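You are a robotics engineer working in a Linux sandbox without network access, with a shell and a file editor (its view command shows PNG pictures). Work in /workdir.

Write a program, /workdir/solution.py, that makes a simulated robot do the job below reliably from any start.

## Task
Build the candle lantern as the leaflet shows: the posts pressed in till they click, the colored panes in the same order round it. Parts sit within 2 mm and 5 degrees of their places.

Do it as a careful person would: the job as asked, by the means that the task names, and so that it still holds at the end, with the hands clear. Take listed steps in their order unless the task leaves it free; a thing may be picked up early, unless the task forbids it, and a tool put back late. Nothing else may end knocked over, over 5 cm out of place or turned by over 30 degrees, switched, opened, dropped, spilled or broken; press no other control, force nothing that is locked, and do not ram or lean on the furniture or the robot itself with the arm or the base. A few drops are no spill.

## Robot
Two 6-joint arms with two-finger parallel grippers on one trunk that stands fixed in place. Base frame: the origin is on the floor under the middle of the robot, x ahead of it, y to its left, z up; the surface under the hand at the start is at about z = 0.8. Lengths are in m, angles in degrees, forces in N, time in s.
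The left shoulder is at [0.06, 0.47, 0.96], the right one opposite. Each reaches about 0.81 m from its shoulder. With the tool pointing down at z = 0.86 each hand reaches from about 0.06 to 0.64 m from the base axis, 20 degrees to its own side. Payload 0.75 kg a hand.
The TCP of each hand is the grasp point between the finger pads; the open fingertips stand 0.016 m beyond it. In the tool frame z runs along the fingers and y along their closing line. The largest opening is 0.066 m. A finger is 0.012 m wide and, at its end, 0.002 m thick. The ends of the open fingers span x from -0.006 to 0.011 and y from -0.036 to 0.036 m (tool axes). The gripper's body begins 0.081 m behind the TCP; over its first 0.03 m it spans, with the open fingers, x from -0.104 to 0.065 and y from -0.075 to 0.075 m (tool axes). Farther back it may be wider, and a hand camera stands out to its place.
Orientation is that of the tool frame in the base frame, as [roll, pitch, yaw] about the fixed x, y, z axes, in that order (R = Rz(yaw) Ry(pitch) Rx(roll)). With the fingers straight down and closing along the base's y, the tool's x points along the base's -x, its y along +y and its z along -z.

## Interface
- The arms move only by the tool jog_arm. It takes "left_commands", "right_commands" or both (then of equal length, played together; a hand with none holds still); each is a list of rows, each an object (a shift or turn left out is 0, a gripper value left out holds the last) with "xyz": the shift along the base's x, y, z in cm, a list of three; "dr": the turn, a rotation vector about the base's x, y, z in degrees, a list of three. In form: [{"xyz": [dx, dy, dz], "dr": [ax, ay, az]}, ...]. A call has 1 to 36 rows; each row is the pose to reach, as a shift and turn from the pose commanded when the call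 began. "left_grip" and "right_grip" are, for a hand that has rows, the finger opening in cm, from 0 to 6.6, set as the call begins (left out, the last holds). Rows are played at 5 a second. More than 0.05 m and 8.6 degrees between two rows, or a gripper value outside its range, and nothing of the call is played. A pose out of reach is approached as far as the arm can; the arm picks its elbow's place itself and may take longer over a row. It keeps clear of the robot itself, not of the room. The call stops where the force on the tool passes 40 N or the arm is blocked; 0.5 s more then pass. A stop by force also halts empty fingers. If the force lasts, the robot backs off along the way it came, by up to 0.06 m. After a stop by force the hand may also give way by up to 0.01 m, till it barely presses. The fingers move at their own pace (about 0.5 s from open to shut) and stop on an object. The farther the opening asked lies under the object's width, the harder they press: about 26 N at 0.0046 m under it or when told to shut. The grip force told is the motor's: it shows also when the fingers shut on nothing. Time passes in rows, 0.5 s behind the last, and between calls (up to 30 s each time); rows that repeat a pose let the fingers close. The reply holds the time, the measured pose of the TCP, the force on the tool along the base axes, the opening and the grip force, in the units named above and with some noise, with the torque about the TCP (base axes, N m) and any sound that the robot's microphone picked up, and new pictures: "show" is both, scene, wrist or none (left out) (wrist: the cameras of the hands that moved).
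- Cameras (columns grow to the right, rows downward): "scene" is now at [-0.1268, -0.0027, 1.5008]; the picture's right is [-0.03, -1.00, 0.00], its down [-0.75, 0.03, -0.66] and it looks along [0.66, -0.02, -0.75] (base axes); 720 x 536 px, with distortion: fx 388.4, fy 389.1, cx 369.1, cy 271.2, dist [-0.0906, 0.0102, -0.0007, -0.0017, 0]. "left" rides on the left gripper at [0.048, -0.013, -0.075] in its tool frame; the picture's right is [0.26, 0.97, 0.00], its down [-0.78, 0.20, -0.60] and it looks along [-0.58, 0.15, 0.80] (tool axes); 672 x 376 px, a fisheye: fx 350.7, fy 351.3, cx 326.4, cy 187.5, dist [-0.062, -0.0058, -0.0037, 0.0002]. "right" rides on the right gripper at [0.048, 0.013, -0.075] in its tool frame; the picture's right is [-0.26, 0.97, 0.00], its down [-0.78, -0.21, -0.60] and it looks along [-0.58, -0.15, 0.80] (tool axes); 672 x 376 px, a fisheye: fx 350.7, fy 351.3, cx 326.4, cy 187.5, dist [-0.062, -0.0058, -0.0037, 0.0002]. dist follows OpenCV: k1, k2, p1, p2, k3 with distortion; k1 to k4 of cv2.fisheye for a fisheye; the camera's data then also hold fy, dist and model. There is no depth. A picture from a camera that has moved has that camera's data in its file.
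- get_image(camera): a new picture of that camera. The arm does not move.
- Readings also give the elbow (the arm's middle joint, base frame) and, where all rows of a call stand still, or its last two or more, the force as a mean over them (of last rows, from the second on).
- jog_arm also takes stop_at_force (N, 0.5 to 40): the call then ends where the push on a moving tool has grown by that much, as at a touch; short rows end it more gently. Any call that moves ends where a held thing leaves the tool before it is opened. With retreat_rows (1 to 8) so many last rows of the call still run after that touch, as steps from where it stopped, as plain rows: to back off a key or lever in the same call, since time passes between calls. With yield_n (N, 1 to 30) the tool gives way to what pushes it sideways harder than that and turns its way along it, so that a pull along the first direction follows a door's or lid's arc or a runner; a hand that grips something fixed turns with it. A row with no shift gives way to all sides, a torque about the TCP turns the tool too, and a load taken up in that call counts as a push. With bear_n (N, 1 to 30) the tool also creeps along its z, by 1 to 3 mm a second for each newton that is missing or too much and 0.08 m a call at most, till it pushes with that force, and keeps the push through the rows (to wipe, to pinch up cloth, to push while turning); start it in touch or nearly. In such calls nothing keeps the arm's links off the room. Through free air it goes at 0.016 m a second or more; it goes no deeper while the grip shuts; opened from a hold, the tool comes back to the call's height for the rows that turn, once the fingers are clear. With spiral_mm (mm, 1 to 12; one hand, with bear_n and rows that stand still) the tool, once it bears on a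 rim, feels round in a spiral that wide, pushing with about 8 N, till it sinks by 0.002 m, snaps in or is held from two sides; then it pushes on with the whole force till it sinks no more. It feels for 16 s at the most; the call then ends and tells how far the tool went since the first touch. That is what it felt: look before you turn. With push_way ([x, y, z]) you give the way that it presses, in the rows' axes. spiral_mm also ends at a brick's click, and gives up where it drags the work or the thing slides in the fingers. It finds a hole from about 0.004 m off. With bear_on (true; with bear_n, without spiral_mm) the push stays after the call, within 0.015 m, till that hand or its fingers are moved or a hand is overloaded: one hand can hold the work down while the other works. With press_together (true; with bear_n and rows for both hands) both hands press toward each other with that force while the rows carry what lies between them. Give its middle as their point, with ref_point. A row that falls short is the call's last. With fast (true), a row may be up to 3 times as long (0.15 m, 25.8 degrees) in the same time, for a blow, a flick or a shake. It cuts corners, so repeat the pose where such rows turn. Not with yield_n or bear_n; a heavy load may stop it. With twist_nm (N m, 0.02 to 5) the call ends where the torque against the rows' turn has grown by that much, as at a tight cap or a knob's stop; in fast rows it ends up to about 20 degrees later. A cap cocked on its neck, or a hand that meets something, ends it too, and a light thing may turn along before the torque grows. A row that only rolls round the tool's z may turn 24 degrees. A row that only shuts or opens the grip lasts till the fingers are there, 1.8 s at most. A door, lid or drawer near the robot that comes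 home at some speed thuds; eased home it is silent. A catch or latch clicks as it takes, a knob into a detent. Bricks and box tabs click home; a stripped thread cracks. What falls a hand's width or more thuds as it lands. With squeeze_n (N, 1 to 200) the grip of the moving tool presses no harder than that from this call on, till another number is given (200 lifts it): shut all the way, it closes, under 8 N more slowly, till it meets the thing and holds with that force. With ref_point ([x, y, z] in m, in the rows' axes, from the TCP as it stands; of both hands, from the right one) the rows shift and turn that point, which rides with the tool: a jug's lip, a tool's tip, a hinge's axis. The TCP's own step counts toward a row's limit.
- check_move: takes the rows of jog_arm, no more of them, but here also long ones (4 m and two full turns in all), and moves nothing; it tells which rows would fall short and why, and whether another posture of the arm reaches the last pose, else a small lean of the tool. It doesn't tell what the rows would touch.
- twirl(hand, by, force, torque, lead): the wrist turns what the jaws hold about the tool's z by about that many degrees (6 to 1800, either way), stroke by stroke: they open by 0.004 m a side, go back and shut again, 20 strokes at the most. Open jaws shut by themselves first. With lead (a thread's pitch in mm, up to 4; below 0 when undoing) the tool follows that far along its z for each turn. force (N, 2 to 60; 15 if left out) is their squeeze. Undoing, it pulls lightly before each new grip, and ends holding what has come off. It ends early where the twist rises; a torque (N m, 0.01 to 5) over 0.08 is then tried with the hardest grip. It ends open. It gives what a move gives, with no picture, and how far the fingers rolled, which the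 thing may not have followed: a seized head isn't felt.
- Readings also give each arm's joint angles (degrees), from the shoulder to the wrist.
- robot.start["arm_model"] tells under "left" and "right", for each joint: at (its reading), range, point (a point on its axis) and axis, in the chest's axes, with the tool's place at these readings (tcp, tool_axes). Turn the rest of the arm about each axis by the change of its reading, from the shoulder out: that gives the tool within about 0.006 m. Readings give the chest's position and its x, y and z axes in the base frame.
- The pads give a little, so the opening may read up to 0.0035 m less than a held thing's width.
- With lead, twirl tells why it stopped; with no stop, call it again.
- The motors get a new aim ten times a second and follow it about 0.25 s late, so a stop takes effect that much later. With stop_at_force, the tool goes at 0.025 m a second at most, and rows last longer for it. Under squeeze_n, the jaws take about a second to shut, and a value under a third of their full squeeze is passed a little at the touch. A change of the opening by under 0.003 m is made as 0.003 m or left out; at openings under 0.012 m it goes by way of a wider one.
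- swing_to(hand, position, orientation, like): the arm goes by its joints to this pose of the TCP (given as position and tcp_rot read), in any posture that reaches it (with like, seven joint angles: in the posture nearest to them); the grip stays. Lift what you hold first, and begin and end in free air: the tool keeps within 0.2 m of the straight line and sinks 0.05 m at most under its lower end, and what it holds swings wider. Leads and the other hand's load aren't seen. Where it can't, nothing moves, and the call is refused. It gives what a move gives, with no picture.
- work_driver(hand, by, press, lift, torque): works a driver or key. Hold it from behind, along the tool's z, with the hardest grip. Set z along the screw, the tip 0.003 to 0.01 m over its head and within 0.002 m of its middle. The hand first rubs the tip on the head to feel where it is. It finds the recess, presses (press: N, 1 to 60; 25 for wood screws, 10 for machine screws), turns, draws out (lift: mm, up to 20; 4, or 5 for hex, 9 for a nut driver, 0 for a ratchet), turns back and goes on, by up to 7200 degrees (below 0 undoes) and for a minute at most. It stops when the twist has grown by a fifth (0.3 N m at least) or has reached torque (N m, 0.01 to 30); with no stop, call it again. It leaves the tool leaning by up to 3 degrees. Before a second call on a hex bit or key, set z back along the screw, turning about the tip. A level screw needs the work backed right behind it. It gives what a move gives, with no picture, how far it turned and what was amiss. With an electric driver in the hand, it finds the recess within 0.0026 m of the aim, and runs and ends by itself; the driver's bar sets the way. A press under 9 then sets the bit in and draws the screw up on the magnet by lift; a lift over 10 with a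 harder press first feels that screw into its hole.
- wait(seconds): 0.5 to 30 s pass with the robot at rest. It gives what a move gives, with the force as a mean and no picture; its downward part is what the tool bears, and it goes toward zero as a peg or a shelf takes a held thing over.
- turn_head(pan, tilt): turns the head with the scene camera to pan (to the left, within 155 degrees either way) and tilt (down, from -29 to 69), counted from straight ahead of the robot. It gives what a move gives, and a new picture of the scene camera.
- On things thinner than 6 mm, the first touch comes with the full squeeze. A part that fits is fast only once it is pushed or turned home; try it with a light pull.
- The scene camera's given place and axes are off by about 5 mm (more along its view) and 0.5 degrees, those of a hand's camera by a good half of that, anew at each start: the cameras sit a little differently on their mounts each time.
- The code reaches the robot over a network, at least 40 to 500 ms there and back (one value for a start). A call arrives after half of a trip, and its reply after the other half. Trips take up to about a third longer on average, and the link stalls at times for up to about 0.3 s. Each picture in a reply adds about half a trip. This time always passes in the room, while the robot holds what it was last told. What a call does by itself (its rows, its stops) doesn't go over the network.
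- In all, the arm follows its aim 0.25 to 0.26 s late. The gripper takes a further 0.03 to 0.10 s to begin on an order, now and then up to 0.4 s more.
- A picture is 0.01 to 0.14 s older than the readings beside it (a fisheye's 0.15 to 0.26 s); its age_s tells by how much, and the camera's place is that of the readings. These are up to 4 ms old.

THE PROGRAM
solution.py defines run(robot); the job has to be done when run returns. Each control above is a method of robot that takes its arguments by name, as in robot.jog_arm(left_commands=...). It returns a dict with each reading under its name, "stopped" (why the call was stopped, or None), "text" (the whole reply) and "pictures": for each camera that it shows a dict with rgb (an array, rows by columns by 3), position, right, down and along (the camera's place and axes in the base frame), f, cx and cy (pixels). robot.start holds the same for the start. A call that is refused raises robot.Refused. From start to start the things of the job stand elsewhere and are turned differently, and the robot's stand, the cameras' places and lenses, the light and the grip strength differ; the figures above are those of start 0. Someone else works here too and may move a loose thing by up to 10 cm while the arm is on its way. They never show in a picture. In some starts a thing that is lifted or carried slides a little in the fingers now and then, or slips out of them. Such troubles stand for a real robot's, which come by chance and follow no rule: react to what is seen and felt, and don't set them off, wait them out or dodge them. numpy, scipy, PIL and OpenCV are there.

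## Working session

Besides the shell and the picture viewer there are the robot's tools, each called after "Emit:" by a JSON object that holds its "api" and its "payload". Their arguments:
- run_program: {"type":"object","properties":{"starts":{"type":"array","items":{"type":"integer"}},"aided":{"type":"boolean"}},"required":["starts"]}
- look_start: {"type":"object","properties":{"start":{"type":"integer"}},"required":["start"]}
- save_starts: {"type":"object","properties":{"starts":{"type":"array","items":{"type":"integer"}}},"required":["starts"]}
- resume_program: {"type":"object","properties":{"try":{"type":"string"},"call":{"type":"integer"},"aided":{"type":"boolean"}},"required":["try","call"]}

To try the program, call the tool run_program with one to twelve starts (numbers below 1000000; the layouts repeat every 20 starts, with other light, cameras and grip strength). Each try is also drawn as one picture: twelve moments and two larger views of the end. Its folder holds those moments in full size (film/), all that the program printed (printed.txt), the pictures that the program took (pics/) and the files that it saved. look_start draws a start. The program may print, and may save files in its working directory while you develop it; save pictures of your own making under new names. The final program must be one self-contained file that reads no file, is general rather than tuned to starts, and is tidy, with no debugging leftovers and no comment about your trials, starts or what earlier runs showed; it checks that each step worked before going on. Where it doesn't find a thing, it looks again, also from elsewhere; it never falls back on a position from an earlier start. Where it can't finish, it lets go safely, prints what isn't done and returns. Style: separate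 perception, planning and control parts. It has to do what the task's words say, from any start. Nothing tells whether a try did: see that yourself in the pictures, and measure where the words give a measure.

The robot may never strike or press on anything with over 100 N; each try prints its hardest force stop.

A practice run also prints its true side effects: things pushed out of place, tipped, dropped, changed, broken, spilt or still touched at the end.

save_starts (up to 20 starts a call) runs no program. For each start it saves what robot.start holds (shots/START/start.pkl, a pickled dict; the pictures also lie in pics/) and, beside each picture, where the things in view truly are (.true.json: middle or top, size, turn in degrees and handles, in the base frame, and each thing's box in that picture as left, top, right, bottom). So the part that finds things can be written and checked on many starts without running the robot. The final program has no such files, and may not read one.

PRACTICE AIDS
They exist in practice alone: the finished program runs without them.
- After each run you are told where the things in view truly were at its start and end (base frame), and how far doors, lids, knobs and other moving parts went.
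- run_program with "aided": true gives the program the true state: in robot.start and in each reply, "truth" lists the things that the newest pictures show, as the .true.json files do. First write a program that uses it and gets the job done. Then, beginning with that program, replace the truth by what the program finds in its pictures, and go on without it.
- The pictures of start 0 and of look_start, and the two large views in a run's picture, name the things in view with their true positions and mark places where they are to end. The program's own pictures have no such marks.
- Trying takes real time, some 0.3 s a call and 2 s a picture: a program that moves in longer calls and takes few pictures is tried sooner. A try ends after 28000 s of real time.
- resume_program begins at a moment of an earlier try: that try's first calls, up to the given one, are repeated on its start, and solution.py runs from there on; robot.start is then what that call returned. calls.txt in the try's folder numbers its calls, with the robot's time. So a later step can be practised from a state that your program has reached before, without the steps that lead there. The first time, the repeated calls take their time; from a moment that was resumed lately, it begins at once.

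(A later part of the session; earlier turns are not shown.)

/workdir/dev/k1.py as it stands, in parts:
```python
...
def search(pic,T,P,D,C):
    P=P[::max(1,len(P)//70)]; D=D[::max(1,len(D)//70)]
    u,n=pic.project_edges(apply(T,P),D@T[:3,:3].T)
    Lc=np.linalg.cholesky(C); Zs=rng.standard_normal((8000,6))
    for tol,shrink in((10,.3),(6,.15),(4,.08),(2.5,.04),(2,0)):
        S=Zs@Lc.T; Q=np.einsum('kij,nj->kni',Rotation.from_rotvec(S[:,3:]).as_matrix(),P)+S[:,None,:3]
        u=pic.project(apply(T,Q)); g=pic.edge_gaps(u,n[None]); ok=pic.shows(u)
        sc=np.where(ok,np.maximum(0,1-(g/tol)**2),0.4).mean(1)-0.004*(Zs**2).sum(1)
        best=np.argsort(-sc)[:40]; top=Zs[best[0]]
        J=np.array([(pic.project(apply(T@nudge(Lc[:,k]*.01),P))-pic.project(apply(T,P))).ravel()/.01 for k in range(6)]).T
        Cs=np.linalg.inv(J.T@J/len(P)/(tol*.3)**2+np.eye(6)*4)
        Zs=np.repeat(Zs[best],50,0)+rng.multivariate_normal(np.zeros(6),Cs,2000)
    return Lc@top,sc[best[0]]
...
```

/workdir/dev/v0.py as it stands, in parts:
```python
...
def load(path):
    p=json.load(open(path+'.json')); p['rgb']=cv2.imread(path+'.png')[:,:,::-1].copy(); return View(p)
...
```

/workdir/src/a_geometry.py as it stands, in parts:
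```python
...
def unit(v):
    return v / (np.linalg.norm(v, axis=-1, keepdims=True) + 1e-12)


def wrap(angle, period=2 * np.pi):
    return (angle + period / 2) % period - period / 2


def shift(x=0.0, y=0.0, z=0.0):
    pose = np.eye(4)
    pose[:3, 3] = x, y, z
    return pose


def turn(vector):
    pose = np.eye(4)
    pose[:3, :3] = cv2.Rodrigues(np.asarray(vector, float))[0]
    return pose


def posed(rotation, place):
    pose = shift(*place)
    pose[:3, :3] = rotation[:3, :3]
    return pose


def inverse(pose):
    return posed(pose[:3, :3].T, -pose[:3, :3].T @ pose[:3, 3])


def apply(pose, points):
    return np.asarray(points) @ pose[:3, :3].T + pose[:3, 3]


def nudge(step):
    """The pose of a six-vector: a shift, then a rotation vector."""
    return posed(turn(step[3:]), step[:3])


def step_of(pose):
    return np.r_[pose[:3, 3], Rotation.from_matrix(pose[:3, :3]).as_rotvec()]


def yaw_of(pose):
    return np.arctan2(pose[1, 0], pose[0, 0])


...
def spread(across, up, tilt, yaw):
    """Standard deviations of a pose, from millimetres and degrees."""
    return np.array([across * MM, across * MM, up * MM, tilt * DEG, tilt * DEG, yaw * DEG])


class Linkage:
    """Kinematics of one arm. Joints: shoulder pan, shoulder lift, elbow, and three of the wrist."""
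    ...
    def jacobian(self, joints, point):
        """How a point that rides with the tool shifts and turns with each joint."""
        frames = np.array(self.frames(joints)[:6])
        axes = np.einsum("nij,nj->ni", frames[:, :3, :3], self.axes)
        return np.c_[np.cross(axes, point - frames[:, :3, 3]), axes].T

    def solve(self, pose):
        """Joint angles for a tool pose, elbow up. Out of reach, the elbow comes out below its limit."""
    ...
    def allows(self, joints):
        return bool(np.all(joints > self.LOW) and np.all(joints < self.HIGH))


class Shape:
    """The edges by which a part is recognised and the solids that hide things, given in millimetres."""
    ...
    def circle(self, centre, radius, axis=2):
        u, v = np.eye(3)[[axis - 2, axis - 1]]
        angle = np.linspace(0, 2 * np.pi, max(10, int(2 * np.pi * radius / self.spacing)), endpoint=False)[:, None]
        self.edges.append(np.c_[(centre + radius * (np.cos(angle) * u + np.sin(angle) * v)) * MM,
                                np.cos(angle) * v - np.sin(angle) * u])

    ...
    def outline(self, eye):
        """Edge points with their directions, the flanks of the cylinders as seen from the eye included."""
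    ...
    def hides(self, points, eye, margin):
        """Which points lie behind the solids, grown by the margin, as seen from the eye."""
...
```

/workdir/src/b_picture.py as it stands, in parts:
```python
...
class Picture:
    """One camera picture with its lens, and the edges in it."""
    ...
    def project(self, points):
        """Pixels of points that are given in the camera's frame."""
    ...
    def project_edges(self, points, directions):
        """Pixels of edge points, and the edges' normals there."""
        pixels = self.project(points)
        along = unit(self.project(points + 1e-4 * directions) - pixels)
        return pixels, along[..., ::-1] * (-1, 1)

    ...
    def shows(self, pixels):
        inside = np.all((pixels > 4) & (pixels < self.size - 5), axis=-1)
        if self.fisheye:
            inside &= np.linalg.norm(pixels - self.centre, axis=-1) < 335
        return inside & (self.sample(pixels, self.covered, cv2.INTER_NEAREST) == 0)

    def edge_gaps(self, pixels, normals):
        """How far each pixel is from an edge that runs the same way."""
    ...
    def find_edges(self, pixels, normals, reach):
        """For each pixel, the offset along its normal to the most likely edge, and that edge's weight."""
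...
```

```bash
cd /workdir
cat > src/c_belief.py <<'E'


def finger_shape(side, hand):
    """The blade's outline at the tip; the finger on the camera's side shows other edges than its mate."""
    mirror = 1 if hand == "left" else -1
    near = (((8.5, -1.75, 14.4), (17.8, -22.9, -33)), ((7.8, -0.1, 14.5), (-0.4, 0.2, 15)),
            ((-1.2, 0.1, 15.2), (-17.6, -4.5, -29.9)))
    far = (((8.4, 1.2, 14.9), (17.2, 21.1, -29.6)), ((-1.8, 0.1, 13.5), (-16.7, 4.3, -27.6)))
    shape = Shape(3)
    for ends in (near if side == -mirror else far):
        shape.line(*np.array(ends) * (1, mirror, 1))
    return shape


FINGER_HULLS = (
    MM * np.array([(8.5, 0, 15), (8.5, 2, 15), (-1.5, 0, 15), (18, 22, -31), (18, 3, -31), (-17, 4, -29),
                   (-29, 8, -65), (23, 28, -60), (-29, 40, -65), (21, 4, -60)]),
    MM * np.array([(18 + 11.5 * np.cos(a), y, -52 + 11.5 * np.sin(a)) for a in np.arange(0, 6.2, 0.5) for y in (4, 25)]))


@dataclass
class Body:
    shape: Shape
    pose: np.ndarray
    parent: str = None


@dataclass
class Sighting:
    """How well a part's edges matched a picture."""
    points: int = 0
    match: float = 0.0

    def __bool__(self):
        return self.points >= 12 and self.match > 0.5


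class Belief:
    """A Kalman filter over the arms' joint offsets, the cameras' mounts and the poses of the parts.

    A part's pose is relative to its parent: the room, a hand, or the part that it is fixed to.
    """

    OFFSET_SPREAD = np.array([0.8, 0.5, 0.5, 2.5, 1.6, 2.5]) * DEG
    MOUNT_SPREAD = spread(1.8, 1.8, 0.3, 0.3)
    PLAY_SPREAD = spread(0.4, 0.4, 0.15, 0.15)

    def __init__(self, mounts):
        self.mounts = mounts
        self.linkages = {hand: Linkage(hand) for hand in HANDS}
        self.joints, self.openings = {}, {}
        self.bodies, self.blocks = {}, {}
        self.mean, self.covariance = np.zeros(0), np.zeros((0, 0))
        self.random = np.random.default_rng(0)
        for hand in HANDS:
            self.restart((hand, "offsets"), self.OFFSET_SPREAD)
            self.restart((hand, "mount"), self.MOUNT_SPREAD)
            self.restart((hand, "play"), self.PLAY_SPREAD)

    def restart(self, key, deviations):
        if key not in self.blocks:
            self.blocks[key] = slice(len(self.mean), len(self.mean) + 6)
            self.mean, self.covariance = np.pad(self.mean, (0, 6)), np.pad(self.covariance, (0, 6))
        block = self.blocks[key]
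        self.mean[block] = self.covariance[block] = self.covariance[:, block] = 0
        self.covariance[block, block] = np.diag(deviations ** 2)

    def doubt(self, key, deviations):
        self.covariance[self.blocks[key], self.blocks[key]] += np.diag(deviations ** 2)

    def place(self, name, shape, pose, deviations, parent=None):
        """Starts afresh with a part at this pose in the room."""
        self.bodies[name] = Body(shape, inverse(self.pose(parent)) @ pose, parent)
        self.restart(name, deviations)

    def attach(self, name, parent, deviations):
        self.place(name, self.bodies[name].shape, self.pose(name), deviations, parent)

    def offsets(self, hand):
        return self.mean[self.blocks[hand, "offsets"]]

    def pose(self, name, state=None):
        """The pose in the room of a part, a hand's tool, a finger (hand, side) or a camera (hand, "mount")."""
        state = self.mean if state is None else state
        if name is None:
            return np.eye(4)
        if name in HANDS:
            tool = self.linkages[name].tool(self.joints[name] + state[self.blocks[name, "offsets"]])
            return tool @ nudge(state[self.blocks[name, "play"]])
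        if name in self.bodies:
            body = self.bodies[name]
            pivot = shift() if body.parent in HANDS else shift(*body.pose[:3, 3])
            return self.pose(body.parent, state) @ pivot @ nudge(state[self.blocks[name]]) @ inverse(pivot) @ body.pose
        hand, which = name
        if which == "mount":
            mount, step = self.mounts[hand], state[self.blocks[name]]
            return self.pose(hand, state) @ posed(turn(step[3:]) @ mount, mount[:3, 3] + step[:3])
        return self.pose(hand, state) @ shift(y=which * self.openings[hand] / 2)

    def relative(self, name, frame, state=None):
        return inverse(self.pose(frame, state)) @ self.pose(name, state)

    def chain(self, name):
        """The blocks of the state on which a pose depends."""
        if name is None:
            return set()
        if name in HANDS:
            return {(name, "offsets"), (name, "play")}
        if name in self.bodies:
            return {name} | self.chain(self.bodies[name].parent)
        return ({name} & set(self.blocks)) | self.chain(name[0])

    def linearised(self, name, frame, state):
        """A relative pose and its derivative by the state."""
        pose = self.relative(name, frame, state)
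        slopes = np.zeros((6, len(state)))
        for key in self.chain(name) ^ self.chain(frame):
            for k in range(self.blocks[key].start, self.blocks[key].stop):
                varied = state.copy()
                varied[k] += 1e-6
                change = (inverse(pose) @ self.relative(name, frame, varied) - np.eye(4)) / 1e-6
                slopes[:, k] = *change[:3, 3], change[2, 1], change[0, 2], change[1, 0]
        return pose, slopes

    def uncertainty(self, name, frame):
        slopes = self.linearised(name, frame, self.mean)[1]
        return slopes @ self.covariance @ slopes.T + 1e-12 * np.eye(6)

    def correct(self, name, frame, pose, information, gradient):
        """Takes in a measured relative pose, given as a quadratic cost about that pose."""
        state = self.mean
        for _ in range(3):
            predicted, slopes = self.linearised(name, frame, state)
            shared = self.covariance @ slopes.T
            gain = shared @ np.linalg.inv(np.eye(6) + information @ slopes @ shared)
            miss = step_of(inverse(pose) @ predicted) + slopes @ (self.mean - state)
            state = self.mean - gain @ (gradient + information @ miss)
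        self.mean = state
        self.covariance = self.covariance - gain @ information @ shared.T
        self.covariance = (self.covariance + self.covariance.T) / 2

    def observe(self, hand, picture, names):
        """Fits the named parts to a hand's picture, one after the other, and tells how well each was seen."""
        self.restart((hand, "play"), self.PLAY_SPREAD)
        if self.openings[hand] > 40 * MM:
            for side in (-1, 1):
                self.track(hand, picture, (hand, side), finger_shape(side, hand))
        self.cover_fingers(hand, picture)
        return {name: self.track(hand, picture, name, self.bodies[name].shape) for name in names}

    def cover_fingers(self, hand, picture):
        for side, hull in itertools.product((-1, 1), FINGER_HULLS):
            corners = apply(self.relative((hand, side), (hand, "mount")), hull * (1, side, 1))
            between = (2 * corners[:, None] + corners[None]).reshape(-1, 3) / 3
            cv2.fillConvexPoly(picture.covered, cv2.convexHull(picture.project(between).astype(np.int32)), 1)
        picture.covered = cv2.dilate(picture.covered, np.ones((9, 9)))

    def visible_edges(self, picture, camera, name, shape, pose):
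        """The edge points of a part at this pose before the camera that nothing hides."""
        eye = inverse(pose)[:3, 3]
        points, directions = shape.outline(eye)
        clear = ~shape.hides(points, eye, -0.2 * MM) & picture.shows(picture.project(apply(pose, points)))
        for other in self.bodies if name in self.bodies else ():
            if other != name:
                body, place = self.bodies[other], self.relative(other, camera)
                margin = 0.0 if self.bodies[name].parent == other else 1 * MM
                clear &= ~body.shape.hides(apply(inverse(place) @ pose, points + 0.5 * MM * unit(eye - points)),
                                           inverse(place)[:3, 3], margin - 0.2 * MM)
        return points[clear], directions[clear]

    def track(self, hand, picture, name, shape):
        camera = (hand, "mount")
        predicted, covariance = self.relative(name, camera), self.uncertainty(name, camera)
        fit = EdgeFit(picture, predicted, covariance, lambda pose: self.visible_edges(picture, camera, name, shape, pose))
        sighting = fit.run(self.random)
        if sighting:
            self.correct(name, camera, fit.pose, fit.information, fit.gradient)
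        return sighting


class EdgeFit:
    """Finds the pose of one part before a camera, near a predicted one, at which its edges lie on the picture's."""

    EDGE_NOISE, INDEPENDENT_POINTS = 0.4, 40

    def __init__(self, picture, predicted, covariance, edges_at):
        self.picture, self.predicted, self.covariance, self.edges_at = picture, predicted, covariance, edges_at
        self.pose = predicted
        self.information = self.gradient = self.points = self.directions = None

    def pixels(self):
        return self.picture.project_edges(apply(self.pose, self.points), self.directions @ self.pose[:3, :3].T)

    def slopes(self):
        """How each edge pixel moves with a step of the pose."""
        def at(step):
            return self.picture.project(apply(self.pose @ nudge(step), self.points))
        return np.stack([at(step) - at(0 * step) for step in 1e-6 * np.eye(6)], axis=-1) / 1e-6

    def search(self, random):
        """Tries many poses within the uncertainty and narrows in on the best."""
        root = np.linalg.cholesky(self.covariance)
        slopes = self.slopes().reshape(-1, 6) @ root
        stiffness = slopes.T @ slopes / len(self.points)
        blur = np.sqrt(np.trace(stiffness))
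        if blur < 1.5:
            return
        some = random.permutation(len(self.points))[:70]
        points, normals = self.points[some], self.pixels()[1][some]
        draws = 1.2 * random.standard_normal((int(np.clip(400 * blur, 1000, 9000)), 6))
        for tolerance in [t for t in (10, 6, 4) if t < blur] + [2.5, 2]:
            steps = draws @ root.T
            moved = np.einsum("kij,nj->kni", Rotation.from_rotvec(steps[:, 3:]).as_matrix(), points) + steps[:, None, :3]
            pixels = self.picture.project(apply(self.predicted, moved))
            hits = np.maximum(0, 1 - (self.picture.edge_gaps(pixels, normals[None]) / tolerance) ** 2)
            score = np.where(self.picture.shows(pixels), hits, 0.4).mean(1) - 0.004 * np.sum(draws ** 2, 1)
            best = np.argsort(-score)[:40]
            self.pose = self.predicted @ nudge(steps[best[0]])
            scatter = np.linalg.inv(stiffness / (0.3 * tolerance) ** 2 + 4 * np.eye(6))
            draws = np.repeat(draws[best], 40, 0) + random.multivariate_normal(np.zeros(6), scatter, 1600)

    def refine(self, reach):
        pixels, normals = self.pixels()
        offsets, weights = self.picture.find_edges(pixels, normals, reach)
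        slopes = np.einsum("ni,nik->nk", normals, self.slopes())
        prior = np.linalg.inv(self.covariance)
        strayed = step_of(inverse(self.predicted) @ self.pose)
        scale = min(1, self.INDEPENDENT_POINTS / (weights.sum() + 1e-9)) / self.EDGE_NOISE ** 2
        step = np.zeros(6)
        for _ in range(8):
            trust = scale * weights / (1 + ((slopes @ step - offsets) / (reach / 4)) ** 2)
            self.information = slopes.T * trust @ slopes
            step = np.linalg.solve(self.information + prior, slopes.T @ (trust * offsets) - prior @ strayed)
        misses = slopes @ step - offsets
        self.pose, self.gradient = self.pose @ nudge(step), slopes.T @ (trust * misses)
        return Sighting(len(pixels), float(np.mean((np.abs(misses) < 1) & (weights > 0.1))))

    def run(self, random):
        sighting = Sighting()
        for reach in (None, 4, 2.5, 2):
            self.points, self.directions = self.edges_at(self.pose)
            if len(self.points) < 12:
                return Sighting(len(self.points))
            sighting = self.search(random) if reach is None else self.refine(reach)
        return sighting
E
cat > src/m_arm.py <<'E'


# ======================================================================================
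# Control: soft, sticky joints are brought to the poses that the belief asks for
# ======================================================================================

def read_pose(reply, hand):
    rotation = Rotation.from_euler("xyz", reply[f"{hand}_tcp_rot"], degrees=True).as_matrix()
    return posed(rotation, reply[f"{hand}_position"])


def between(start, end, share):
    step = step_of(end @ inverse(start))[3:]
    return posed(turn(step * share) @ start, start[:3, 3] + share * (end - start)[:3, 3])


def gap_between(first, second):
    """Distance and angle between two poses."""
    step = step_of(inverse(first) @ second)
    return np.linalg.norm(step[:3]), np.linalg.norm(step[3:])


class Rig:
    """The link to the robot: every reply updates the readings that the belief builds on."""

    def __init__(self, robot):
        self.robot, self.reply = robot, robot.start
        self.belief = Belief({hand: inverse(read_pose(robot.start, hand)) @ Picture(robot.start["pictures"][hand]).pose
                              for hand in HANDS})
        self.take(robot.start)
        self.arms = {hand: Arm(self, hand) for hand in HANDS}

    def take(self, reply):
        for hand in HANDS:
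            if f"{hand}_position" in reply:
                self.reply = reply
                self.belief.joints[hand] = self.belief.linkages[hand].solve(read_pose(reply, hand))
                self.belief.openings[hand] = reply[f"{hand}_width"]
        return reply

    def call(self, control, **arguments):
        return self.take(getattr(self.robot, control)(**arguments))

    def picture(self, camera):
        return Picture(self.call("get_image", camera=camera)["pictures"][camera])


class Arm:
    """One arm. A joint stops short of its command by its friction band and sags under gravity."""

    BAND = np.array([0.24, 0.70, 0.47, 0.18, 0.15, 0.35]) * DEG
    SAG = np.array([0, 0.11, 0.11, 0.9, 0.7, 0]) * DEG
    MASSES = ((1.3, 1, (0.03, 0, 0.15)), (1.0, 2, (0, 0, 0.17)), (1.1, 5, (0, 0, 0.09)))
    ROW_SHIFT, ROW_TURN, ROWS = 0.036, 7 * DEG, 36

    def __init__(self, rig, hand):
        self.rig, self.hand, self.belief = rig, hand, rig.belief
        self.linkage = rig.belief.linkages[hand]
        self.aim = read_pose(rig.reply, hand)
        self.trim = np.zeros(6)

    @property
    def joints(self):
        return self.belief.joints[self.hand]

    @property
    def tool(self):
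        return self.belief.pose(self.hand)

    @property
    def opening(self):
        return self.belief.openings[self.hand]

    @property
    def force(self):
        return np.array(self.rig.reply[f"{self.hand}_contact_force"])

    def joints_for(self, pose):
        """The readings at which the tool is truly at this pose."""
        play = nudge(self.belief.mean[self.belief.blocks[self.hand, "play"]])
        return self.linkage.solve(pose @ inverse(play)) - self.belief.offsets(self.hand)

    def resting(self, joints):
        """The command that holds these joint angles in the middle of the friction bands."""
        frames, torque = self.linkage.frames(joints), np.zeros(6)
        for mass, link, centre in self.MASSES:
            torque[:link + 1] -= 9.8 * mass * self.linkage.jacobian(joints, apply(frames[link], centre))[2, :link + 1]
        return joints - self.SAG * torque + self.trim

    def play(self, commands, grip=None, **options):
        """Plays joint commands as rows and keeps track of the commanded pose."""
        poses = []
        for command in commands:
            pose, last = self.linkage.tool(command), poses[-1] if poses else self.aim
            distance, angle = gap_between(last, pose)
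            count = int(max(distance / 0.048, angle / (8.3 * DEG))) + 1
            poses += [between(last, pose, (k + 1) / count) for k in range(count)]
        if grip is not None:
            options[f"{self.hand}_grip"] = float(np.clip(grip * 100, 0, 6.6))
        for first in range(0, len(poses), self.ROWS):
            part = poses[first:first + self.ROWS]
            rows = [{"xyz": (100 * (pose - self.aim)[:3, 3]).tolist(),
                     "dr": (step_of(pose @ inverse(self.aim))[3:] / DEG).tolist()} for pose in part]
            reply = self.rig.call("jog_arm", **{f"{self.hand}_commands": rows}, **options)
            self.aim = part[-1]
            if reply["stopped"]:
                self.aim = read_pose(reply, self.hand)
                break
        return reply

    def follow(self, route, dwell=2, **options):
        """Leads the joints along a route of readings, each command ahead by the friction band."""
        route = np.array([self.joints, *route])
        lead, commands = np.zeros(6), []
        for before, joints in zip(route, route[1:]):
            lead = np.clip(lead + 8 * (joints - before), -self.BAND, self.BAND)
            commands.append(self.resting(joints) + lead)
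        return self.play(commands + commands[-1:] * dwell + [self.resting(route[-1])], **options)

    def line(self, start, end, stride=ROW_SHIFT):
        distance, angle = gap_between(start, end)
        count = int(max(distance / stride, angle / self.ROW_TURN)) + 1
        return [self.joints_for(between(start, end, (k + 1) / count)) for k in range(count)]

    def sweep(self, start, end):
        """A route on which all joints turn evenly."""
        count = 1
        while True:
            route = np.linspace(start, end, count + 1)
            poses = [self.linkage.tool(joints) for joints in route]
            gaps = np.max([gap_between(a, b) for a, b in zip(poses, poses[1:])], axis=0)
            excess = max(gaps[0] / self.ROW_SHIFT, gaps[1] / self.ROW_TURN)
            if excess <= 1:
                return list(route[1:])
            count = max(count + 1, int(count * excess))

    def move(self, *poses, stride=ROW_SHIFT, **options):
        """Moves the tool along straight lines through the poses."""
        stops = [self.tool, *poses]
        return self.follow([joints for a, b in zip(stops, poses) for joints in self.line(a, b, stride)], **options)

    def grip(self, opening, **options):
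        return self.play([self.linkage.solve(self.aim)] * 5, grip=opening, **options)

    def anchor(self):
        """Gives the arm a command that is known exactly, by way of a swing to where it stands."""
        pose = self.linkage.tool(self.resting(self.joints))
        self.rig.call("swing_to", hand=self.hand, position=pose[:3, 3].tolist(),
                      orientation=Rotation.from_matrix(pose[:3, :3]).as_euler("xyz", degrees=True).tolist())
        self.aim = pose

    def look(self, *names):
        return self.belief.observe(self.hand, self.rig.picture(self.hand), names)
E
cat > dev/dbg.py <<'E'


# ---- development helpers
import pickle, time
np.set_printoptions(linewidth=200, suppress=True, precision=2)
DOWN = turn(Y * np.pi)
class Logged:
    def __init__(s, robot):
        s.r, s.start, s.Refused, s.log = robot, robot.start, robot.Refused, [('start', {}, robot.start)]
    def __getattr__(s, name):
        def f(**kw):
            out = getattr(s.r, name)(**kw)
            s.log.append((name, kw, out))
            return out
        return f
    def save(s):
        slim = [(n, k, {a: b for a, b in r.items() if a != 'pictures'}) for n, k, r in s.log]
        pickle.dump(slim, open('log.pkl', 'wb'))
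KINDS = {'lantern plinth': ('plinth', PLINTH, 9), 'votive candle': ('candle', CANDLE, -24), 'lantern top': ('top', TOP, -28.5), 'grooved post': ('post', POST, -50.5)}
KINDS.update({c + ' pane': (c, PANE, -49) for c in ('pink', 'blue', 'green', 'yellow')})
def seed(belief, truth):
    n = 0
    for t in sorted(truth, key=lambda t: t['centre'][1]):
        if t['name'] in KINDS:
            name, shape, dz = KINDS[t['name']]
            if name == 'post': name += str(n); n += 1
            belief.place(name, shape, posed(turn(Z * t['yaw'] * DEG), np.array(t['centre']) + Z * dz * MM), spread(4, .5 if name == 'plinth' else 1, .2 if name == 'plinth' else 1, 2))
def truth_of(reply, name, near=None):
    ts = [t for t in reply.get('truth', []) if name in t['name']]
    if near is not None: ts.sort(key=lambda t: np.linalg.norm(np.array(t['centre'][:2]) - near[:2]))
    return [(t['centre'], t['yaw'], t['tilt']) for t in ts[:1]]
def fmt(T):
    s = step_of(T); return '%s mm %s deg' % ((s[:3] / MM).round(2), (s[3:] / DEG).round(1))
def overlay(belief, hand, picture, names, tag):
    im = cv2.resize((255 * (picture.rgb[:, :, ::-1] / 255.) ** .7).astype(np.uint8), None, fx=2, fy=2, interpolation=cv2.INTER_CUBIC)
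    for k, n in enumerate(names):
        T = belief.relative(n, (hand, 'mount')); P, D = belief.visible_edges(picture, (hand, 'mount'), n, belief.bodies[n].shape, T)
        for u in picture.project(apply(T, P)):
            cv2.circle(im, tuple(np.round(((u + .5) * 2 - .5) * 16).astype(int).tolist()), 14, [(0, 255, 0), (255, 255, 0), (255, 0, 255), (0, 255, 255)][k % 4], -1, cv2.LINE_AA, 4)
    cv2.imwrite('ov_%s.jpg' % tag, im[::-1, ::-1])
def dbg_look(self, *names):
    pic = self.rig.picture(self.hand); n = len(self.rig.robot.log) - 1
    before = pickle.dumps((self.belief.mean, self.belief.covariance, self.belief.blocks, {k: (b.pose, b.parent) for k, b in self.belief.bodies.items()}, self.belief.joints, self.belief.openings, self.belief.mounts))
    open('bel_%03d.pkl' % n, 'wb').write(pickle.dumps((self.hand, names, before)))
    seen = self.belief.observe(self.hand, pic, names)
    overlay(self.belief, self.hand, pic, names, '%03d_%s' % (n, self.hand))
    print('  look', n, self.hand, ' '.join('%s:%d/%.2f' % (k, v.points, v.match) for k, v in seen.items()))
    return seen
Arm.look = dbg_look
def status(arm, tag=''):
    r = arm.rig.reply; h = arm.hand
    print(tag, '#%d t%.0f' % (len(arm.rig.robot.log) - 1, r['time_s']), 'F', r[h + '_contact_force'], 'w', r[h + '_width'], r['stopped'] or '', *[(k, r[k]) for k in r if not k.startswith(('left_', 'right_', 'chest', 'head', 'time', 'text', 'truth', 'pict', 'stopp')) and 'allow' not in k])
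def viewpoint(arm, target, yaw, tilt, rng, ang=25):
    R = turn(Z * yaw) @ turn(-Y * tilt) @ DOWN; m = arm.belief.mounts[arm.hand]
    ray = unit(np.array([-np.sin(ang * DEG), -m[1, 3] / rng, np.cos(ang * DEG)]))
    return posed(R, target - R[:3, :3] @ (m[:3, 3] + rng * ray))
def azimuth(arm, p): d = p - arm.linkage.shoulder; return np.arctan2(d[1], d[0])
def jgo(arm, T, **kw):
    q = arm.joints_for(T); assert arm.linkage.allows(q), q / DEG
    return arm.follow(arm.sweep(arm.joints, q), **kw)
def up(T, dz): return shift(z=dz) @ T
def run(robot):
    robot = Logged(robot)
    try: experiment(robot)
    finally: robot.save()
E
cat > dev/x1.py <<'E'
def experiment(robot):
    rig = Rig(robot); B = rig.belief; seed(B, robot.start['truth']); L, R = rig.arms['left'], rig.arms['right']
    for a in (L, R): a.anchor(); status(a, 'anchor')
    jgo(R, posed(DOWN, (.3, -.6, 1.08)))
    C = B.pose('plinth')[:3, 3]; az = azimuth(L, C)
    for dy, t, r in ((0, 0, .24), (40, 10, .22)):
        jgo(L, viewpoint(L, C, az + dy * DEG, t * DEG, r, 30)); L.look('plinth')
    print('offsets', B.offsets('left') / DEG)
    socks = sorted([shift(48 * MM * i, 48 * MM * j) for i, j in CORNERS], key=lambda s: -np.linalg.norm((B.pose('plinth') @ s)[:3, 3] - L.linkage.shoulder))
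    for k, (sock, off) in enumerate(zip(socks, ((0, 0), (1.5, 0), (0, -1.5), (2, 2)))):
        name = 'post%d' % k; P = B.pose(name)
        q = min(range(4), key=lambda n: abs(wrap(yaw_of(P) + n * np.pi / 2)))
        G = turn(Z * q * np.pi / 2) @ posed(DOWN, (0.003, 0, 0.068))
        L.move(up(L.tool, max(0, 1.0 - L.tool[2, 3])))
        jgo(L, up(P @ G, .085), grip=.05); L.look(name)
        L.move(up(B.pose(name) @ G, .03), grip=.042); L.look(name)
        L.move(B.pose(name) @ G, stride=.01); L.move(B.pose(name) @ G); print('grasp err', fmt(inverse(B.pose(name) @ G) @ L.tool))
        L.grip(0); status(L, 'shut')
        H = inverse(L.tool) @ B.pose(name); H = shift(y=-H[1, 3]) @ H
        B.place(name, POST, L.tool @ H, np.array([1 * MM, .5 * MM, 1 * MM, 1.5 * DEG, 2 * DEG, 1.5 * DEG]), 'left')
        L.move(up(L.tool, .03), stride=.006); status(L, 'lift'); L.move(up(L.tool, .10)); L.look(name); print('held', fmt(G @ B.relative(name, 'left')))
        S = B.pose('plinth') @ sock; H = lambda: inverse(B.relative(name, 'left'))
        n = min(range(4), key=lambda n: abs(wrap(yaw_of(S @ turn(Z * n * np.pi / 2) @ H() @ DOWN) - azimuth(L, S[:3, 3]))))
        seat = lambda: B.pose('plinth') @ sock @ turn(Z * n * np.pi / 2)
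        err = lambda: fmt(inverse(seat()) @ B.pose(name))
        jgo(L, up(seat() @ H(), .14)); L.move(up(seat() @ H(), .04)); L.look('plinth', name)
        for i in range(2):
            L.move(seat() @ shift(off[0] * MM, off[1] * MM, .014) @ H(), stride=.008); print(' pre', err())
        L.look('plinth', name); print('hover', off, err())
        L.play([L.linkage.solve(L.aim)] * 10, bear_n=20, spiral_mm=4); status(L, 'spiral'); print(rig.reply['text'].split('time_s')[0][:600])
        L.aim = read_pose(rig.reply, 'left'); L.anchor() if 0 else None
        print(' pre', err()); B.doubt(name, spread(1, 2, 2, 1)); B.doubt('plinth', spread(2, 0, 0, 1)); L.look('plinth', name); print('after', err(), truth_of(robot.log[-1][2], 'post', S[:3, 3]), truth_of(robot.log[-1][2], 'plinth'))
        L.grip(.035); B.attach(name, 'plinth', spread(.5, .5, 1, 1)); L.move(up(L.tool, .07), stride=.015); L.anchor()
        L.look('plinth', name); print('free', err(), truth_of(robot.log[-1][2], 'post', S[:3, 3]))
E
cat > dev/mk.sh <<'E'
#!/bin/bash
cd /workdir; cat src/[a-y]_*.py dev/dbg.py "$@" > solution.py; python3 -m py_compile solution.py && echo built
E
chmod +x dev/mk.sh; dev/mk.sh dev/x1.py; python3 - <<'E'
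import json
for s in range(20):
    T=json.load(open(f'/workdir/shots/{s}/pics/000_scene.true.json'))['things']; g=lambda n:[t['centre'][:2]+[t['yaw']] for t in T if t['name']==n]
    print(s,'pl',g('lantern plinth'),'post',sorted(g('grooved post'),key=lambda p:p[1])[:1],'pink',g('pink pane'),'top',g('lantern top'),'cand',g('votive candle'))
E
```

```text
built
0 pl [[0.378, 0.016, 165.0]] post [[0.434, 0.205, -92.0]] pink [[0.442, -0.325, -91.0]] top [[0.332, -0.189, -172.0]] cand [[0.39, 0.34, 149.0]]
1 pl [[0.459, 0.122, 3.0]] post [[0.479, 0.331, -87.0]] pink [[0.516, -0.212, -89.0]] top [[0.426, -0.046, -163.0]] cand [[0.468, 0.259, -130.0]]
2 pl [[0.344, 0.0, -109.0]] post [[0.435, 0.155, -90.0]] pink [[0.437, -0.396, -95.0]] top [[0.374, -0.243, -95.0]] cand [[0.478, 0.086, -142.0]]
3 pl [[0.369, 0.091, -1.0]] post [[0.437, 0.245, -88.0]] pink [[0.449, -0.3, -93.0]] top [[0.336, -0.107, 99.0]] cand [[0.38, 0.504, -63.0]]
4 pl [[0.345, 0.08, -114.0]] post [[0.422, 0.285, -91.0]] pink [[0.457, -0.269, -89.0]] top [[0.323, -0.105, 135.0]] cand [[0.369, 0.306, -104.0]]
5 pl [[0.325, 0.028, 176.0]] post [[0.413, 0.24, -89.0]] pink [[0.437, -0.348, -95.0]] top [[0.398, -0.142, 87.0]] cand [[0.291, 0.442, -27.0]]
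6 pl [[0.465, -0.051, -168.0]] post [[0.539, 0.129, -90.0]] pink [[0.552, -0.42, -93.0]] top [[0.506, -0.252, -64.0]] cand [[0.413, 0.131, -179.0]]
7 pl [[0.455, -0.069, 14.0]] post [[0.536, 0.118, -91.0]] pink [[0.548, -0.441, -88.0]] top [[0.468, -0.297, -88.0]] cand [[0.396, 0.137, 32.0]]
8 pl [[0.382, 0.096, 109.0]] post [[0.421, 0.324, -93.0]] pink [[0.438, -0.25, -92.0]] top [[0.369, -0.101, -92.0]] cand [[0.313, 0.435, -24.0]]
9 pl [[0.412, -0.011, 107.0]] post [[0.477, 0.146, -88.0]] pink [[0.489, -0.425, -90.0]] top [[0.443, -0.221, 167.0]] cand [[0.448, 0.425, 81.0]]
10 pl [[0.491, 0.028, 167.0]] post [[0.585, 0.205, -90.0]] pink [[0.606, -0.371, -92.0]] top [[0.526, -0.169, -104.0]] cand [[0.645, 0.41, -149.0]]
11 pl [[0.355, -0.042, -101.0]] post [[0.434, 0.116, -90.0]] pink [[0.452, -0.397, -93.0]] top [[0.306, -0.25, 93.0]] cand [[0.314, 0.208, 125.0]]
12 pl [[0.346, 0.075, -56.0]] post [[0.432, 0.255, -91.0]] pink [[0.452, -0.283, -93.0]] top [[0.306, -0.144, 79.0]] cand [[0.523, 0.437, 98.0]]
13 pl [[0.435, -0.005, -20.0]] post [[0.531, 0.222, -86.0]] pink [[0.551, -0.336, -87.0]] top [[0.504, -0.197, 15.0]] cand [[0.481, 0.228, 147.0]]
14 pl [[0.443, -0.063, 122.0]] post [[0.536, 0.102, -90.0]] pink [[0.555, -0.435, -90.0]] top [[0.4, -0.237, 5.0]] cand [[0.469, 0.328, -109.0]]
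15 pl [[0.424, 0.091, -33.0]] post [[0.455, 0.274, -90.0]] pink [[0.489, -0.295, -93.0]] top [[0.459, -0.097, -107.0]] cand [[0.379, 0.397, -40.0]]
16 pl [[0.419, 0.062, -102.0]] post [[0.462, 0.245, -88.0]] pink [[0.507, -0.301, -90.0]] top [[0.357, -0.169, 97.0]] cand [[0.409, 0.299, 20.0]]
17 pl [[0.498, 0.087, -24.0]] post [[0.535, 0.255, -90.0]] pink [[0.559, -0.258, -89.0]] top [[0.434, -0.117, 39.0]] cand [[0.364, 0.262, -156.0]]
18 pl [[0.352, 0.118, -155.0]] post [[0.434, 0.278, -89.0]] pink [[0.438, -0.247, -88.0]] top [[0.396, -0.111, -107.0]] cand [[0.281, 0.25, 76.0]]
19 pl [[0.527, 0.084, -27.0]] post [[0.574, 0.265, -90.0]] pink [[0.603, -0.275, -88.0]] top [[0.542, -0.09, -6.0]] cand [[0.453, 0.225, -140.0]]
```

Emit:
{"api": "run_program", "payload": {"starts": [0,4,8], "aided": true}}

```text
start 0: the program crashed; ended at 30 s after 18 calls; force stops 0; side effects: lantern post3 is still touched; picture: runs/009_start0/film.png
truly, at the start (base frame, m): lantern plinth middle [0.378, 0.016, 0.809], turned 165.0 degrees; votive candle middle [0.39, 0.34, 0.832], turned 149.0 degrees; blue pane middle [0.342, -0.324, 0.857], turned -91.0 degrees; pink pane middle [0.442, -0.325, 0.857], turned -91.0 degrees; yellow pane middle [0.292, -0.323, 0.857], turned -91.0 degrees; green pane middle [0.392, -0.325, 0.857], turned -91.0 degrees; lantern top middle [0.332, -0.189, 0.836], turned -172.0 degrees; grooved post middle [0.44, 0.415, 0.87], turned -92.0 degrees; grooved post middle [0.438, 0.345, 0.87], turned -92.0 degrees; grooved post middle [0.436, 0.275, 0.87], turned -92.0 degrees; grooved post middle [0.434, 0.205, 0.87], turned -92.0 degrees; post board middle [0.382, 0.311, 0.81], turned -92.0 degrees; self-inking stamp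 middle [0.55, 0.17, 0.835], turned -90.0 degrees; pane board middle [0.368, -0.259, 0.81], turned -91.0 degrees; open ink pad middle [0.555, 0.06, 0.807], turned -90.0 degrees; rubber stamp middle [0.55, 0.25, 0.834], turned -90.0 degrees
truly, at the end (base frame, m): lantern plinth middle [0.378, 0.016, 0.809], turned 165.0 degrees; votive candle middle [0.39, 0.34, 0.832], turned 149.0 degrees; blue pane middle [0.342, -0.324, 0.857], turned -91.0 degrees; pink pane middle [0.442, -0.325, 0.857], turned -91.0 degrees; yellow pane middle [0.292, -0.323, 0.857], turned -91.0 degrees; green pane middle [0.392, -0.325, 0.857], turned -91.0 degrees; lantern top middle [0.332, -0.189, 0.836], turned -172.0 degrees; grooved post middle [0.44, 0.415, 0.87], turned -92.0 degrees; grooved post middle [0.438, 0.345, 0.87], turned -92.0 degrees; grooved post middle [0.436, 0.275, 0.87], turned -92.0 degrees; grooved post middle [0.435, 0.205, 0.998], turned -92.0 degrees; self-inking stamp middle [0.55, 0.17, 0.835], turned -90.0 degrees; rubber stamp middle [0.55, 0.25, 0.834], turned -90.0 degrees; post board middle [0.382, 0.311, 0.81], turned -92.0 degrees; rubber stamp middle [0.55, 0.33, 0.834], turned -90.0 degrees; open ink pad middle [0.555, 0.06, 0.807], turned -90.0 degrees
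anchor #1 t1 F [-0.9, 0.6, 0.0] w 0.0661 
anchor #2 t2 F [-1.1, -1.3, -2.0] w 0.0661 
  look 5 left plinth:247/0.97
  look 7 left plinth:241/0.99
offsets [ 0.19  0.14  0.15 -0.25 -0.27 -2.34]
  look 10 left post0:143/0.82
  look 12 left post0:141/0.84
grasp err [-0.75 -0.28  0.45] mm [ 0.1 -0.2 -0. ] deg
shut #15 t26 F [1.9, -0.9, 0.7] w 0.0153 
lift #16 t28 F [1.1, -0.6, -0.8] w 0.0153 
  look 18 left post0:73/0.90
held [-0.91 -0.62  0.67] mm [-0.4  0.6  0.7] deg
Traceback (most recent call last):
  File "solution.py", line 806, in run
    try: experiment(robot)
         ~~~~~~~~~~^^^^^^^
  File "solution.py", line 833, in experiment
    jgo(L, up(seat() @ H(), .14)); L.move(up(seat() @ H(), .04)); L.look('plinth', name)
    ~~~^^^^^^^^^^^^^^^^^^^^^^^^^^
  File "solution.py", line 801, in jgo
    q = arm.joints_for(T); assert arm.linkage.allows(q), q / DEG
                                  ~~~~~~~~~~~~~~~~~~^^^
AssertionError: [ 55.06  55.48  11.08   0.57 112.83  42.11]

start 4: the program crashed; ended at 29 s after 18 calls; force stops 0; side effects: lantern post3 is still touched; picture: runs/009_start4/film.png
truly, at the start (base frame, m): lantern plinth middle [0.345, 0.08, 0.809], turned -114.0 degrees; votive candle middle [0.369, 0.306, 0.832], turned -104.0 degrees; blue pane middle [0.357, -0.27, 0.857], turned -89.0 degrees; pink pane middle [0.457, -0.269, 0.857], turned -89.0 degrees; yellow pane middle [0.307, -0.271, 0.857], turned -89.0 degrees; green pane middle [0.407, -0.269, 0.857], turned -89.0 degrees; lantern top middle [0.323, -0.105, 0.836], turned 135.0 degrees; grooved post middle [0.427, 0.495, 0.87], turned -91.0 degrees; grooved post middle [0.425, 0.425, 0.87], turned -91.0 degrees; grooved post middle [0.424, 0.355, 0.87],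 turned -91.0 degrees; grooved post middle [0.422, 0.285, 0.87], turned -91.0 degrees; pane board middle [0.381, -0.205, 0.81], turned -89.0 degrees; leaflet middle [0.608, -0.19, 0.933], turned -90.0 degrees; self-inking stamp middle [0.55, 0.22, 0.835], turned -90.0 degrees; open ink pad middle [0.555, 0.11, 0.807], turned -90.0 degrees; post board middle [0.369, 0.391, 0.81], turned -91.0 degrees
truly, at the end (base frame, m): lantern plinth middle [0.345, 0.08, 0.809], turned -114.0 degrees; votive candle middle [0.369, 0.306, 0.832], turned -104.0 degrees; blue pane middle [0.357, -0.27, 0.857], turned -89.0 degrees; pink pane middle [0.457, -0.269, 0.857], turned -89.0 degrees; yellow pane middle [0.307, -0.271, 0.857], turned -89.0 degrees; green pane middle [0.407, -0.269, 0.857], turned -89.0 degrees; lantern top middle [0.323, -0.105, 0.836], turned 135.0 degrees; grooved post middle [0.427, 0.495, 0.87], turned -92.0 degrees; grooved post middle [0.425, 0.425, 0.87], turned -92.0 degrees; grooved post middle [0.423, 0.355, 0.87], turned -92.0 degrees; grooved post middle [0.419, 0.287, 1.001], turned -91.0 degrees; self-inking stamp middle [0.55, 0.22, 0.835], turned -90.0 degrees; rubber stamp middle [0.55, 0.3, 0.834], turned -90.0 degrees; post board middle [0.369, 0.391, 0.81], turned -92.0 degrees; rubber stamp middle [0.55, 0.38, 0.834], turned -90.0 degrees; open ink pad middle [0.555, 0.11, 0.807], turned -90.0 degrees
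anchor #1 t1 F [0.4, -0.1, 1.3] w 0.066 
anchor #2 t2 F [-2.4, -3.4, -2.6] w 0.066 
  look 5 left plinth:224/1.00
  look 7 left plinth:258/0.96
offsets [ 1.94  0.25 -0.03 -5.42 -1.9  -0.23]
  look 10 left post0:143/0.83
  look 12 left post0:141/0.82
grasp err [2.36 0.74 0.76] mm [-0.3  0.5  0. ] deg
shut #15 t25 F [-2.1, 0.9, 0.4] w 0.0154 
lift #16 t27 F [6.0, -2.3, -0.5] w 0.0154 
  look 18 left post0:89/0.85
held [0.7  2.76 1.31] mm [ 0.6 -0.8 -0.2] deg
Traceback (most recent call last):
  File "solution.py", line 806, in run
    try: experiment(robot)
         ~~~~~~~~~~^^^^^^^
  File "solution.py", line 833, in experiment
    jgo(L, up(seat() @ H(), .14)); L.move(up(seat() @ H(), .04)); L.look('plinth', name)
    ~~~^^^^^^^^^^^^^^^^^^^^^^^^^^
  File "solution.py", line 801, in jgo
    q = arm.joints_for(T); assert arm.linkage.allows(q), q / DEG
                                  ~~~~~~~~~~~~~~~~~~^^^
AssertionError: [ 53.14  52.89  11.28   5.11 118.53  31.87]

start 8: the program crashed; ended at 30 s after 18 calls; force stops 0; side effects: lantern post3 is still touched; picture: runs/009_start8/film.png
truly, at the start (base frame, m): lantern plinth middle [0.382, 0.096, 0.809], turned 109.0 degrees; votive candle middle [0.313, 0.435, 0.832], turned -24.0 degrees; blue pane middle [0.338, -0.246, 0.857], turned -92.0 degrees; pink pane middle [0.438, -0.25, 0.857], turned -92.0 degrees; yellow pane middle [0.288, -0.245, 0.857], turned -92.0 degrees; green pane middle [0.388, -0.248, 0.857], turned -92.0 degrees; lantern top middle [0.369, -0.101, 0.836], turned -92.0 degrees; grooved post middle [0.431, 0.534, 0.87], turned -93.0 degrees; grooved post middle [0.428, 0.464, 0.87], turned -93.0 degrees; grooved post middle [0.424, 0.394, 0.87], turned -93.0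 degrees; grooved post middle [0.421, 0.324, 0.87], turned -93.0 degrees; pane board middle [0.366, -0.183, 0.81], turned -92.0 degrees; leaflet middle [0.596, -0.143, 0.933], turned -91.0 degrees; self-inking stamp middle [0.55, 0.27, 0.835], turned -90.0 degrees; post board middle [0.371, 0.432, 0.81], turned -93.0 degrees; open ink pad middle [0.555, 0.16, 0.807], turned -90.0 degrees
truly, at the end (base frame, m): lantern plinth middle [0.382, 0.096, 0.809], turned 109.0 degrees; votive candle middle [0.313, 0.435, 0.832], turned -24.0 degrees; blue pane middle [0.338, -0.246, 0.857], turned -92.0 degrees; pink pane middle [0.438, -0.25, 0.857], turned -92.0 degrees; yellow pane middle [0.288, -0.245, 0.857], turned -92.0 degrees; green pane middle [0.388, -0.248, 0.857], turned -92.0 degrees; lantern top middle [0.369, -0.101, 0.836], turned -92.0 degrees; grooved post middle [0.431, 0.534, 0.87], turned -93.0 degrees; grooved post middle [0.428, 0.464, 0.87], turned -93.0 degrees; grooved post middle [0.424, 0.394, 0.87], turned -93.0 degrees; grooved post middle [0.425, 0.322, 0.999], turned -93.0 degrees; self-inking stamp middle [0.55, 0.27, 0.835], turned -90.0 degrees; rubber stamp middle [0.55, 0.35, 0.834], turned -90.0 degrees; post board middle [0.371, 0.432, 0.81], turned -93.0 degrees; rubber stamp middle [0.55, 0.43, 0.834], turned -90.0 degrees; open ink pad middle [0.555, 0.16, 0.807], turned -90.0 degrees
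anchor #1 t1 F [-1.7, 1.9, -2.1] w 0.066 
anchor #2 t2 F [-0.8, -2.1, -1.7] w 0.066 
  look 5 left plinth:248/0.98
  look 7 left plinth:235/0.99
offsets [-0.35 -0.03  0.07  1.66 -0.77 -0.28]
  look 10 left post0:143/0.85
  look 12 left post0:141/0.94
grasp err [ 0.43 -1.12  0.33] mm [-0.1  0.   0.3] deg
shut #15 t26 F [-0.2, -1.4, -0.4] w 0.0152 
lift #16 t28 F [5.2, -0.4, 0.5] w 0.0152 
  look 18 left post0:72/0.94
held [-1.23  0.36  0.86] mm [0.2 1.1 0.8] deg
Traceback (most recent call last):
  File "solution.py", line 806, in run
    try: experiment(robot)
         ~~~~~~~~~~^^^^^^^
  File "solution.py", line 833, in experiment
    jgo(L, up(seat() @ H(), .14)); L.move(up(seat() @ H(), .04)); L.look('plinth', name)
    ~~~^^^^^^^^^^^^^^^^^^^^^^^^^^
  File "solution.py", line 801, in jgo
    q = arm.joints_for(T); assert arm.linkage.allows(q), q / DEG
                                  ~~~~~~~~~~~~~~~~~~^^^
AssertionError: [ 46.85  53.6   11.13  -0.66 116.7  -25.43]
```

```bash
cd /workdir; cat >> dev/dbg.py <<'E'
def near(arm, T):
    while arm.joints_for(T)[2] < 22 * DEG:
        d = unit((arm.linkage.shoulder - T[:3, 3]) * (1, 1, 0)); T = shift(*(d * .005)) @ T
    return T
E
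sed -i 's/jgo(L, up(seat() @ H(), .14))/jgo(L, near(L, up(seat() @ H(), .14)))/' dev/x1.py; dev/mk.sh dev/x1.py
```

```text
built
```

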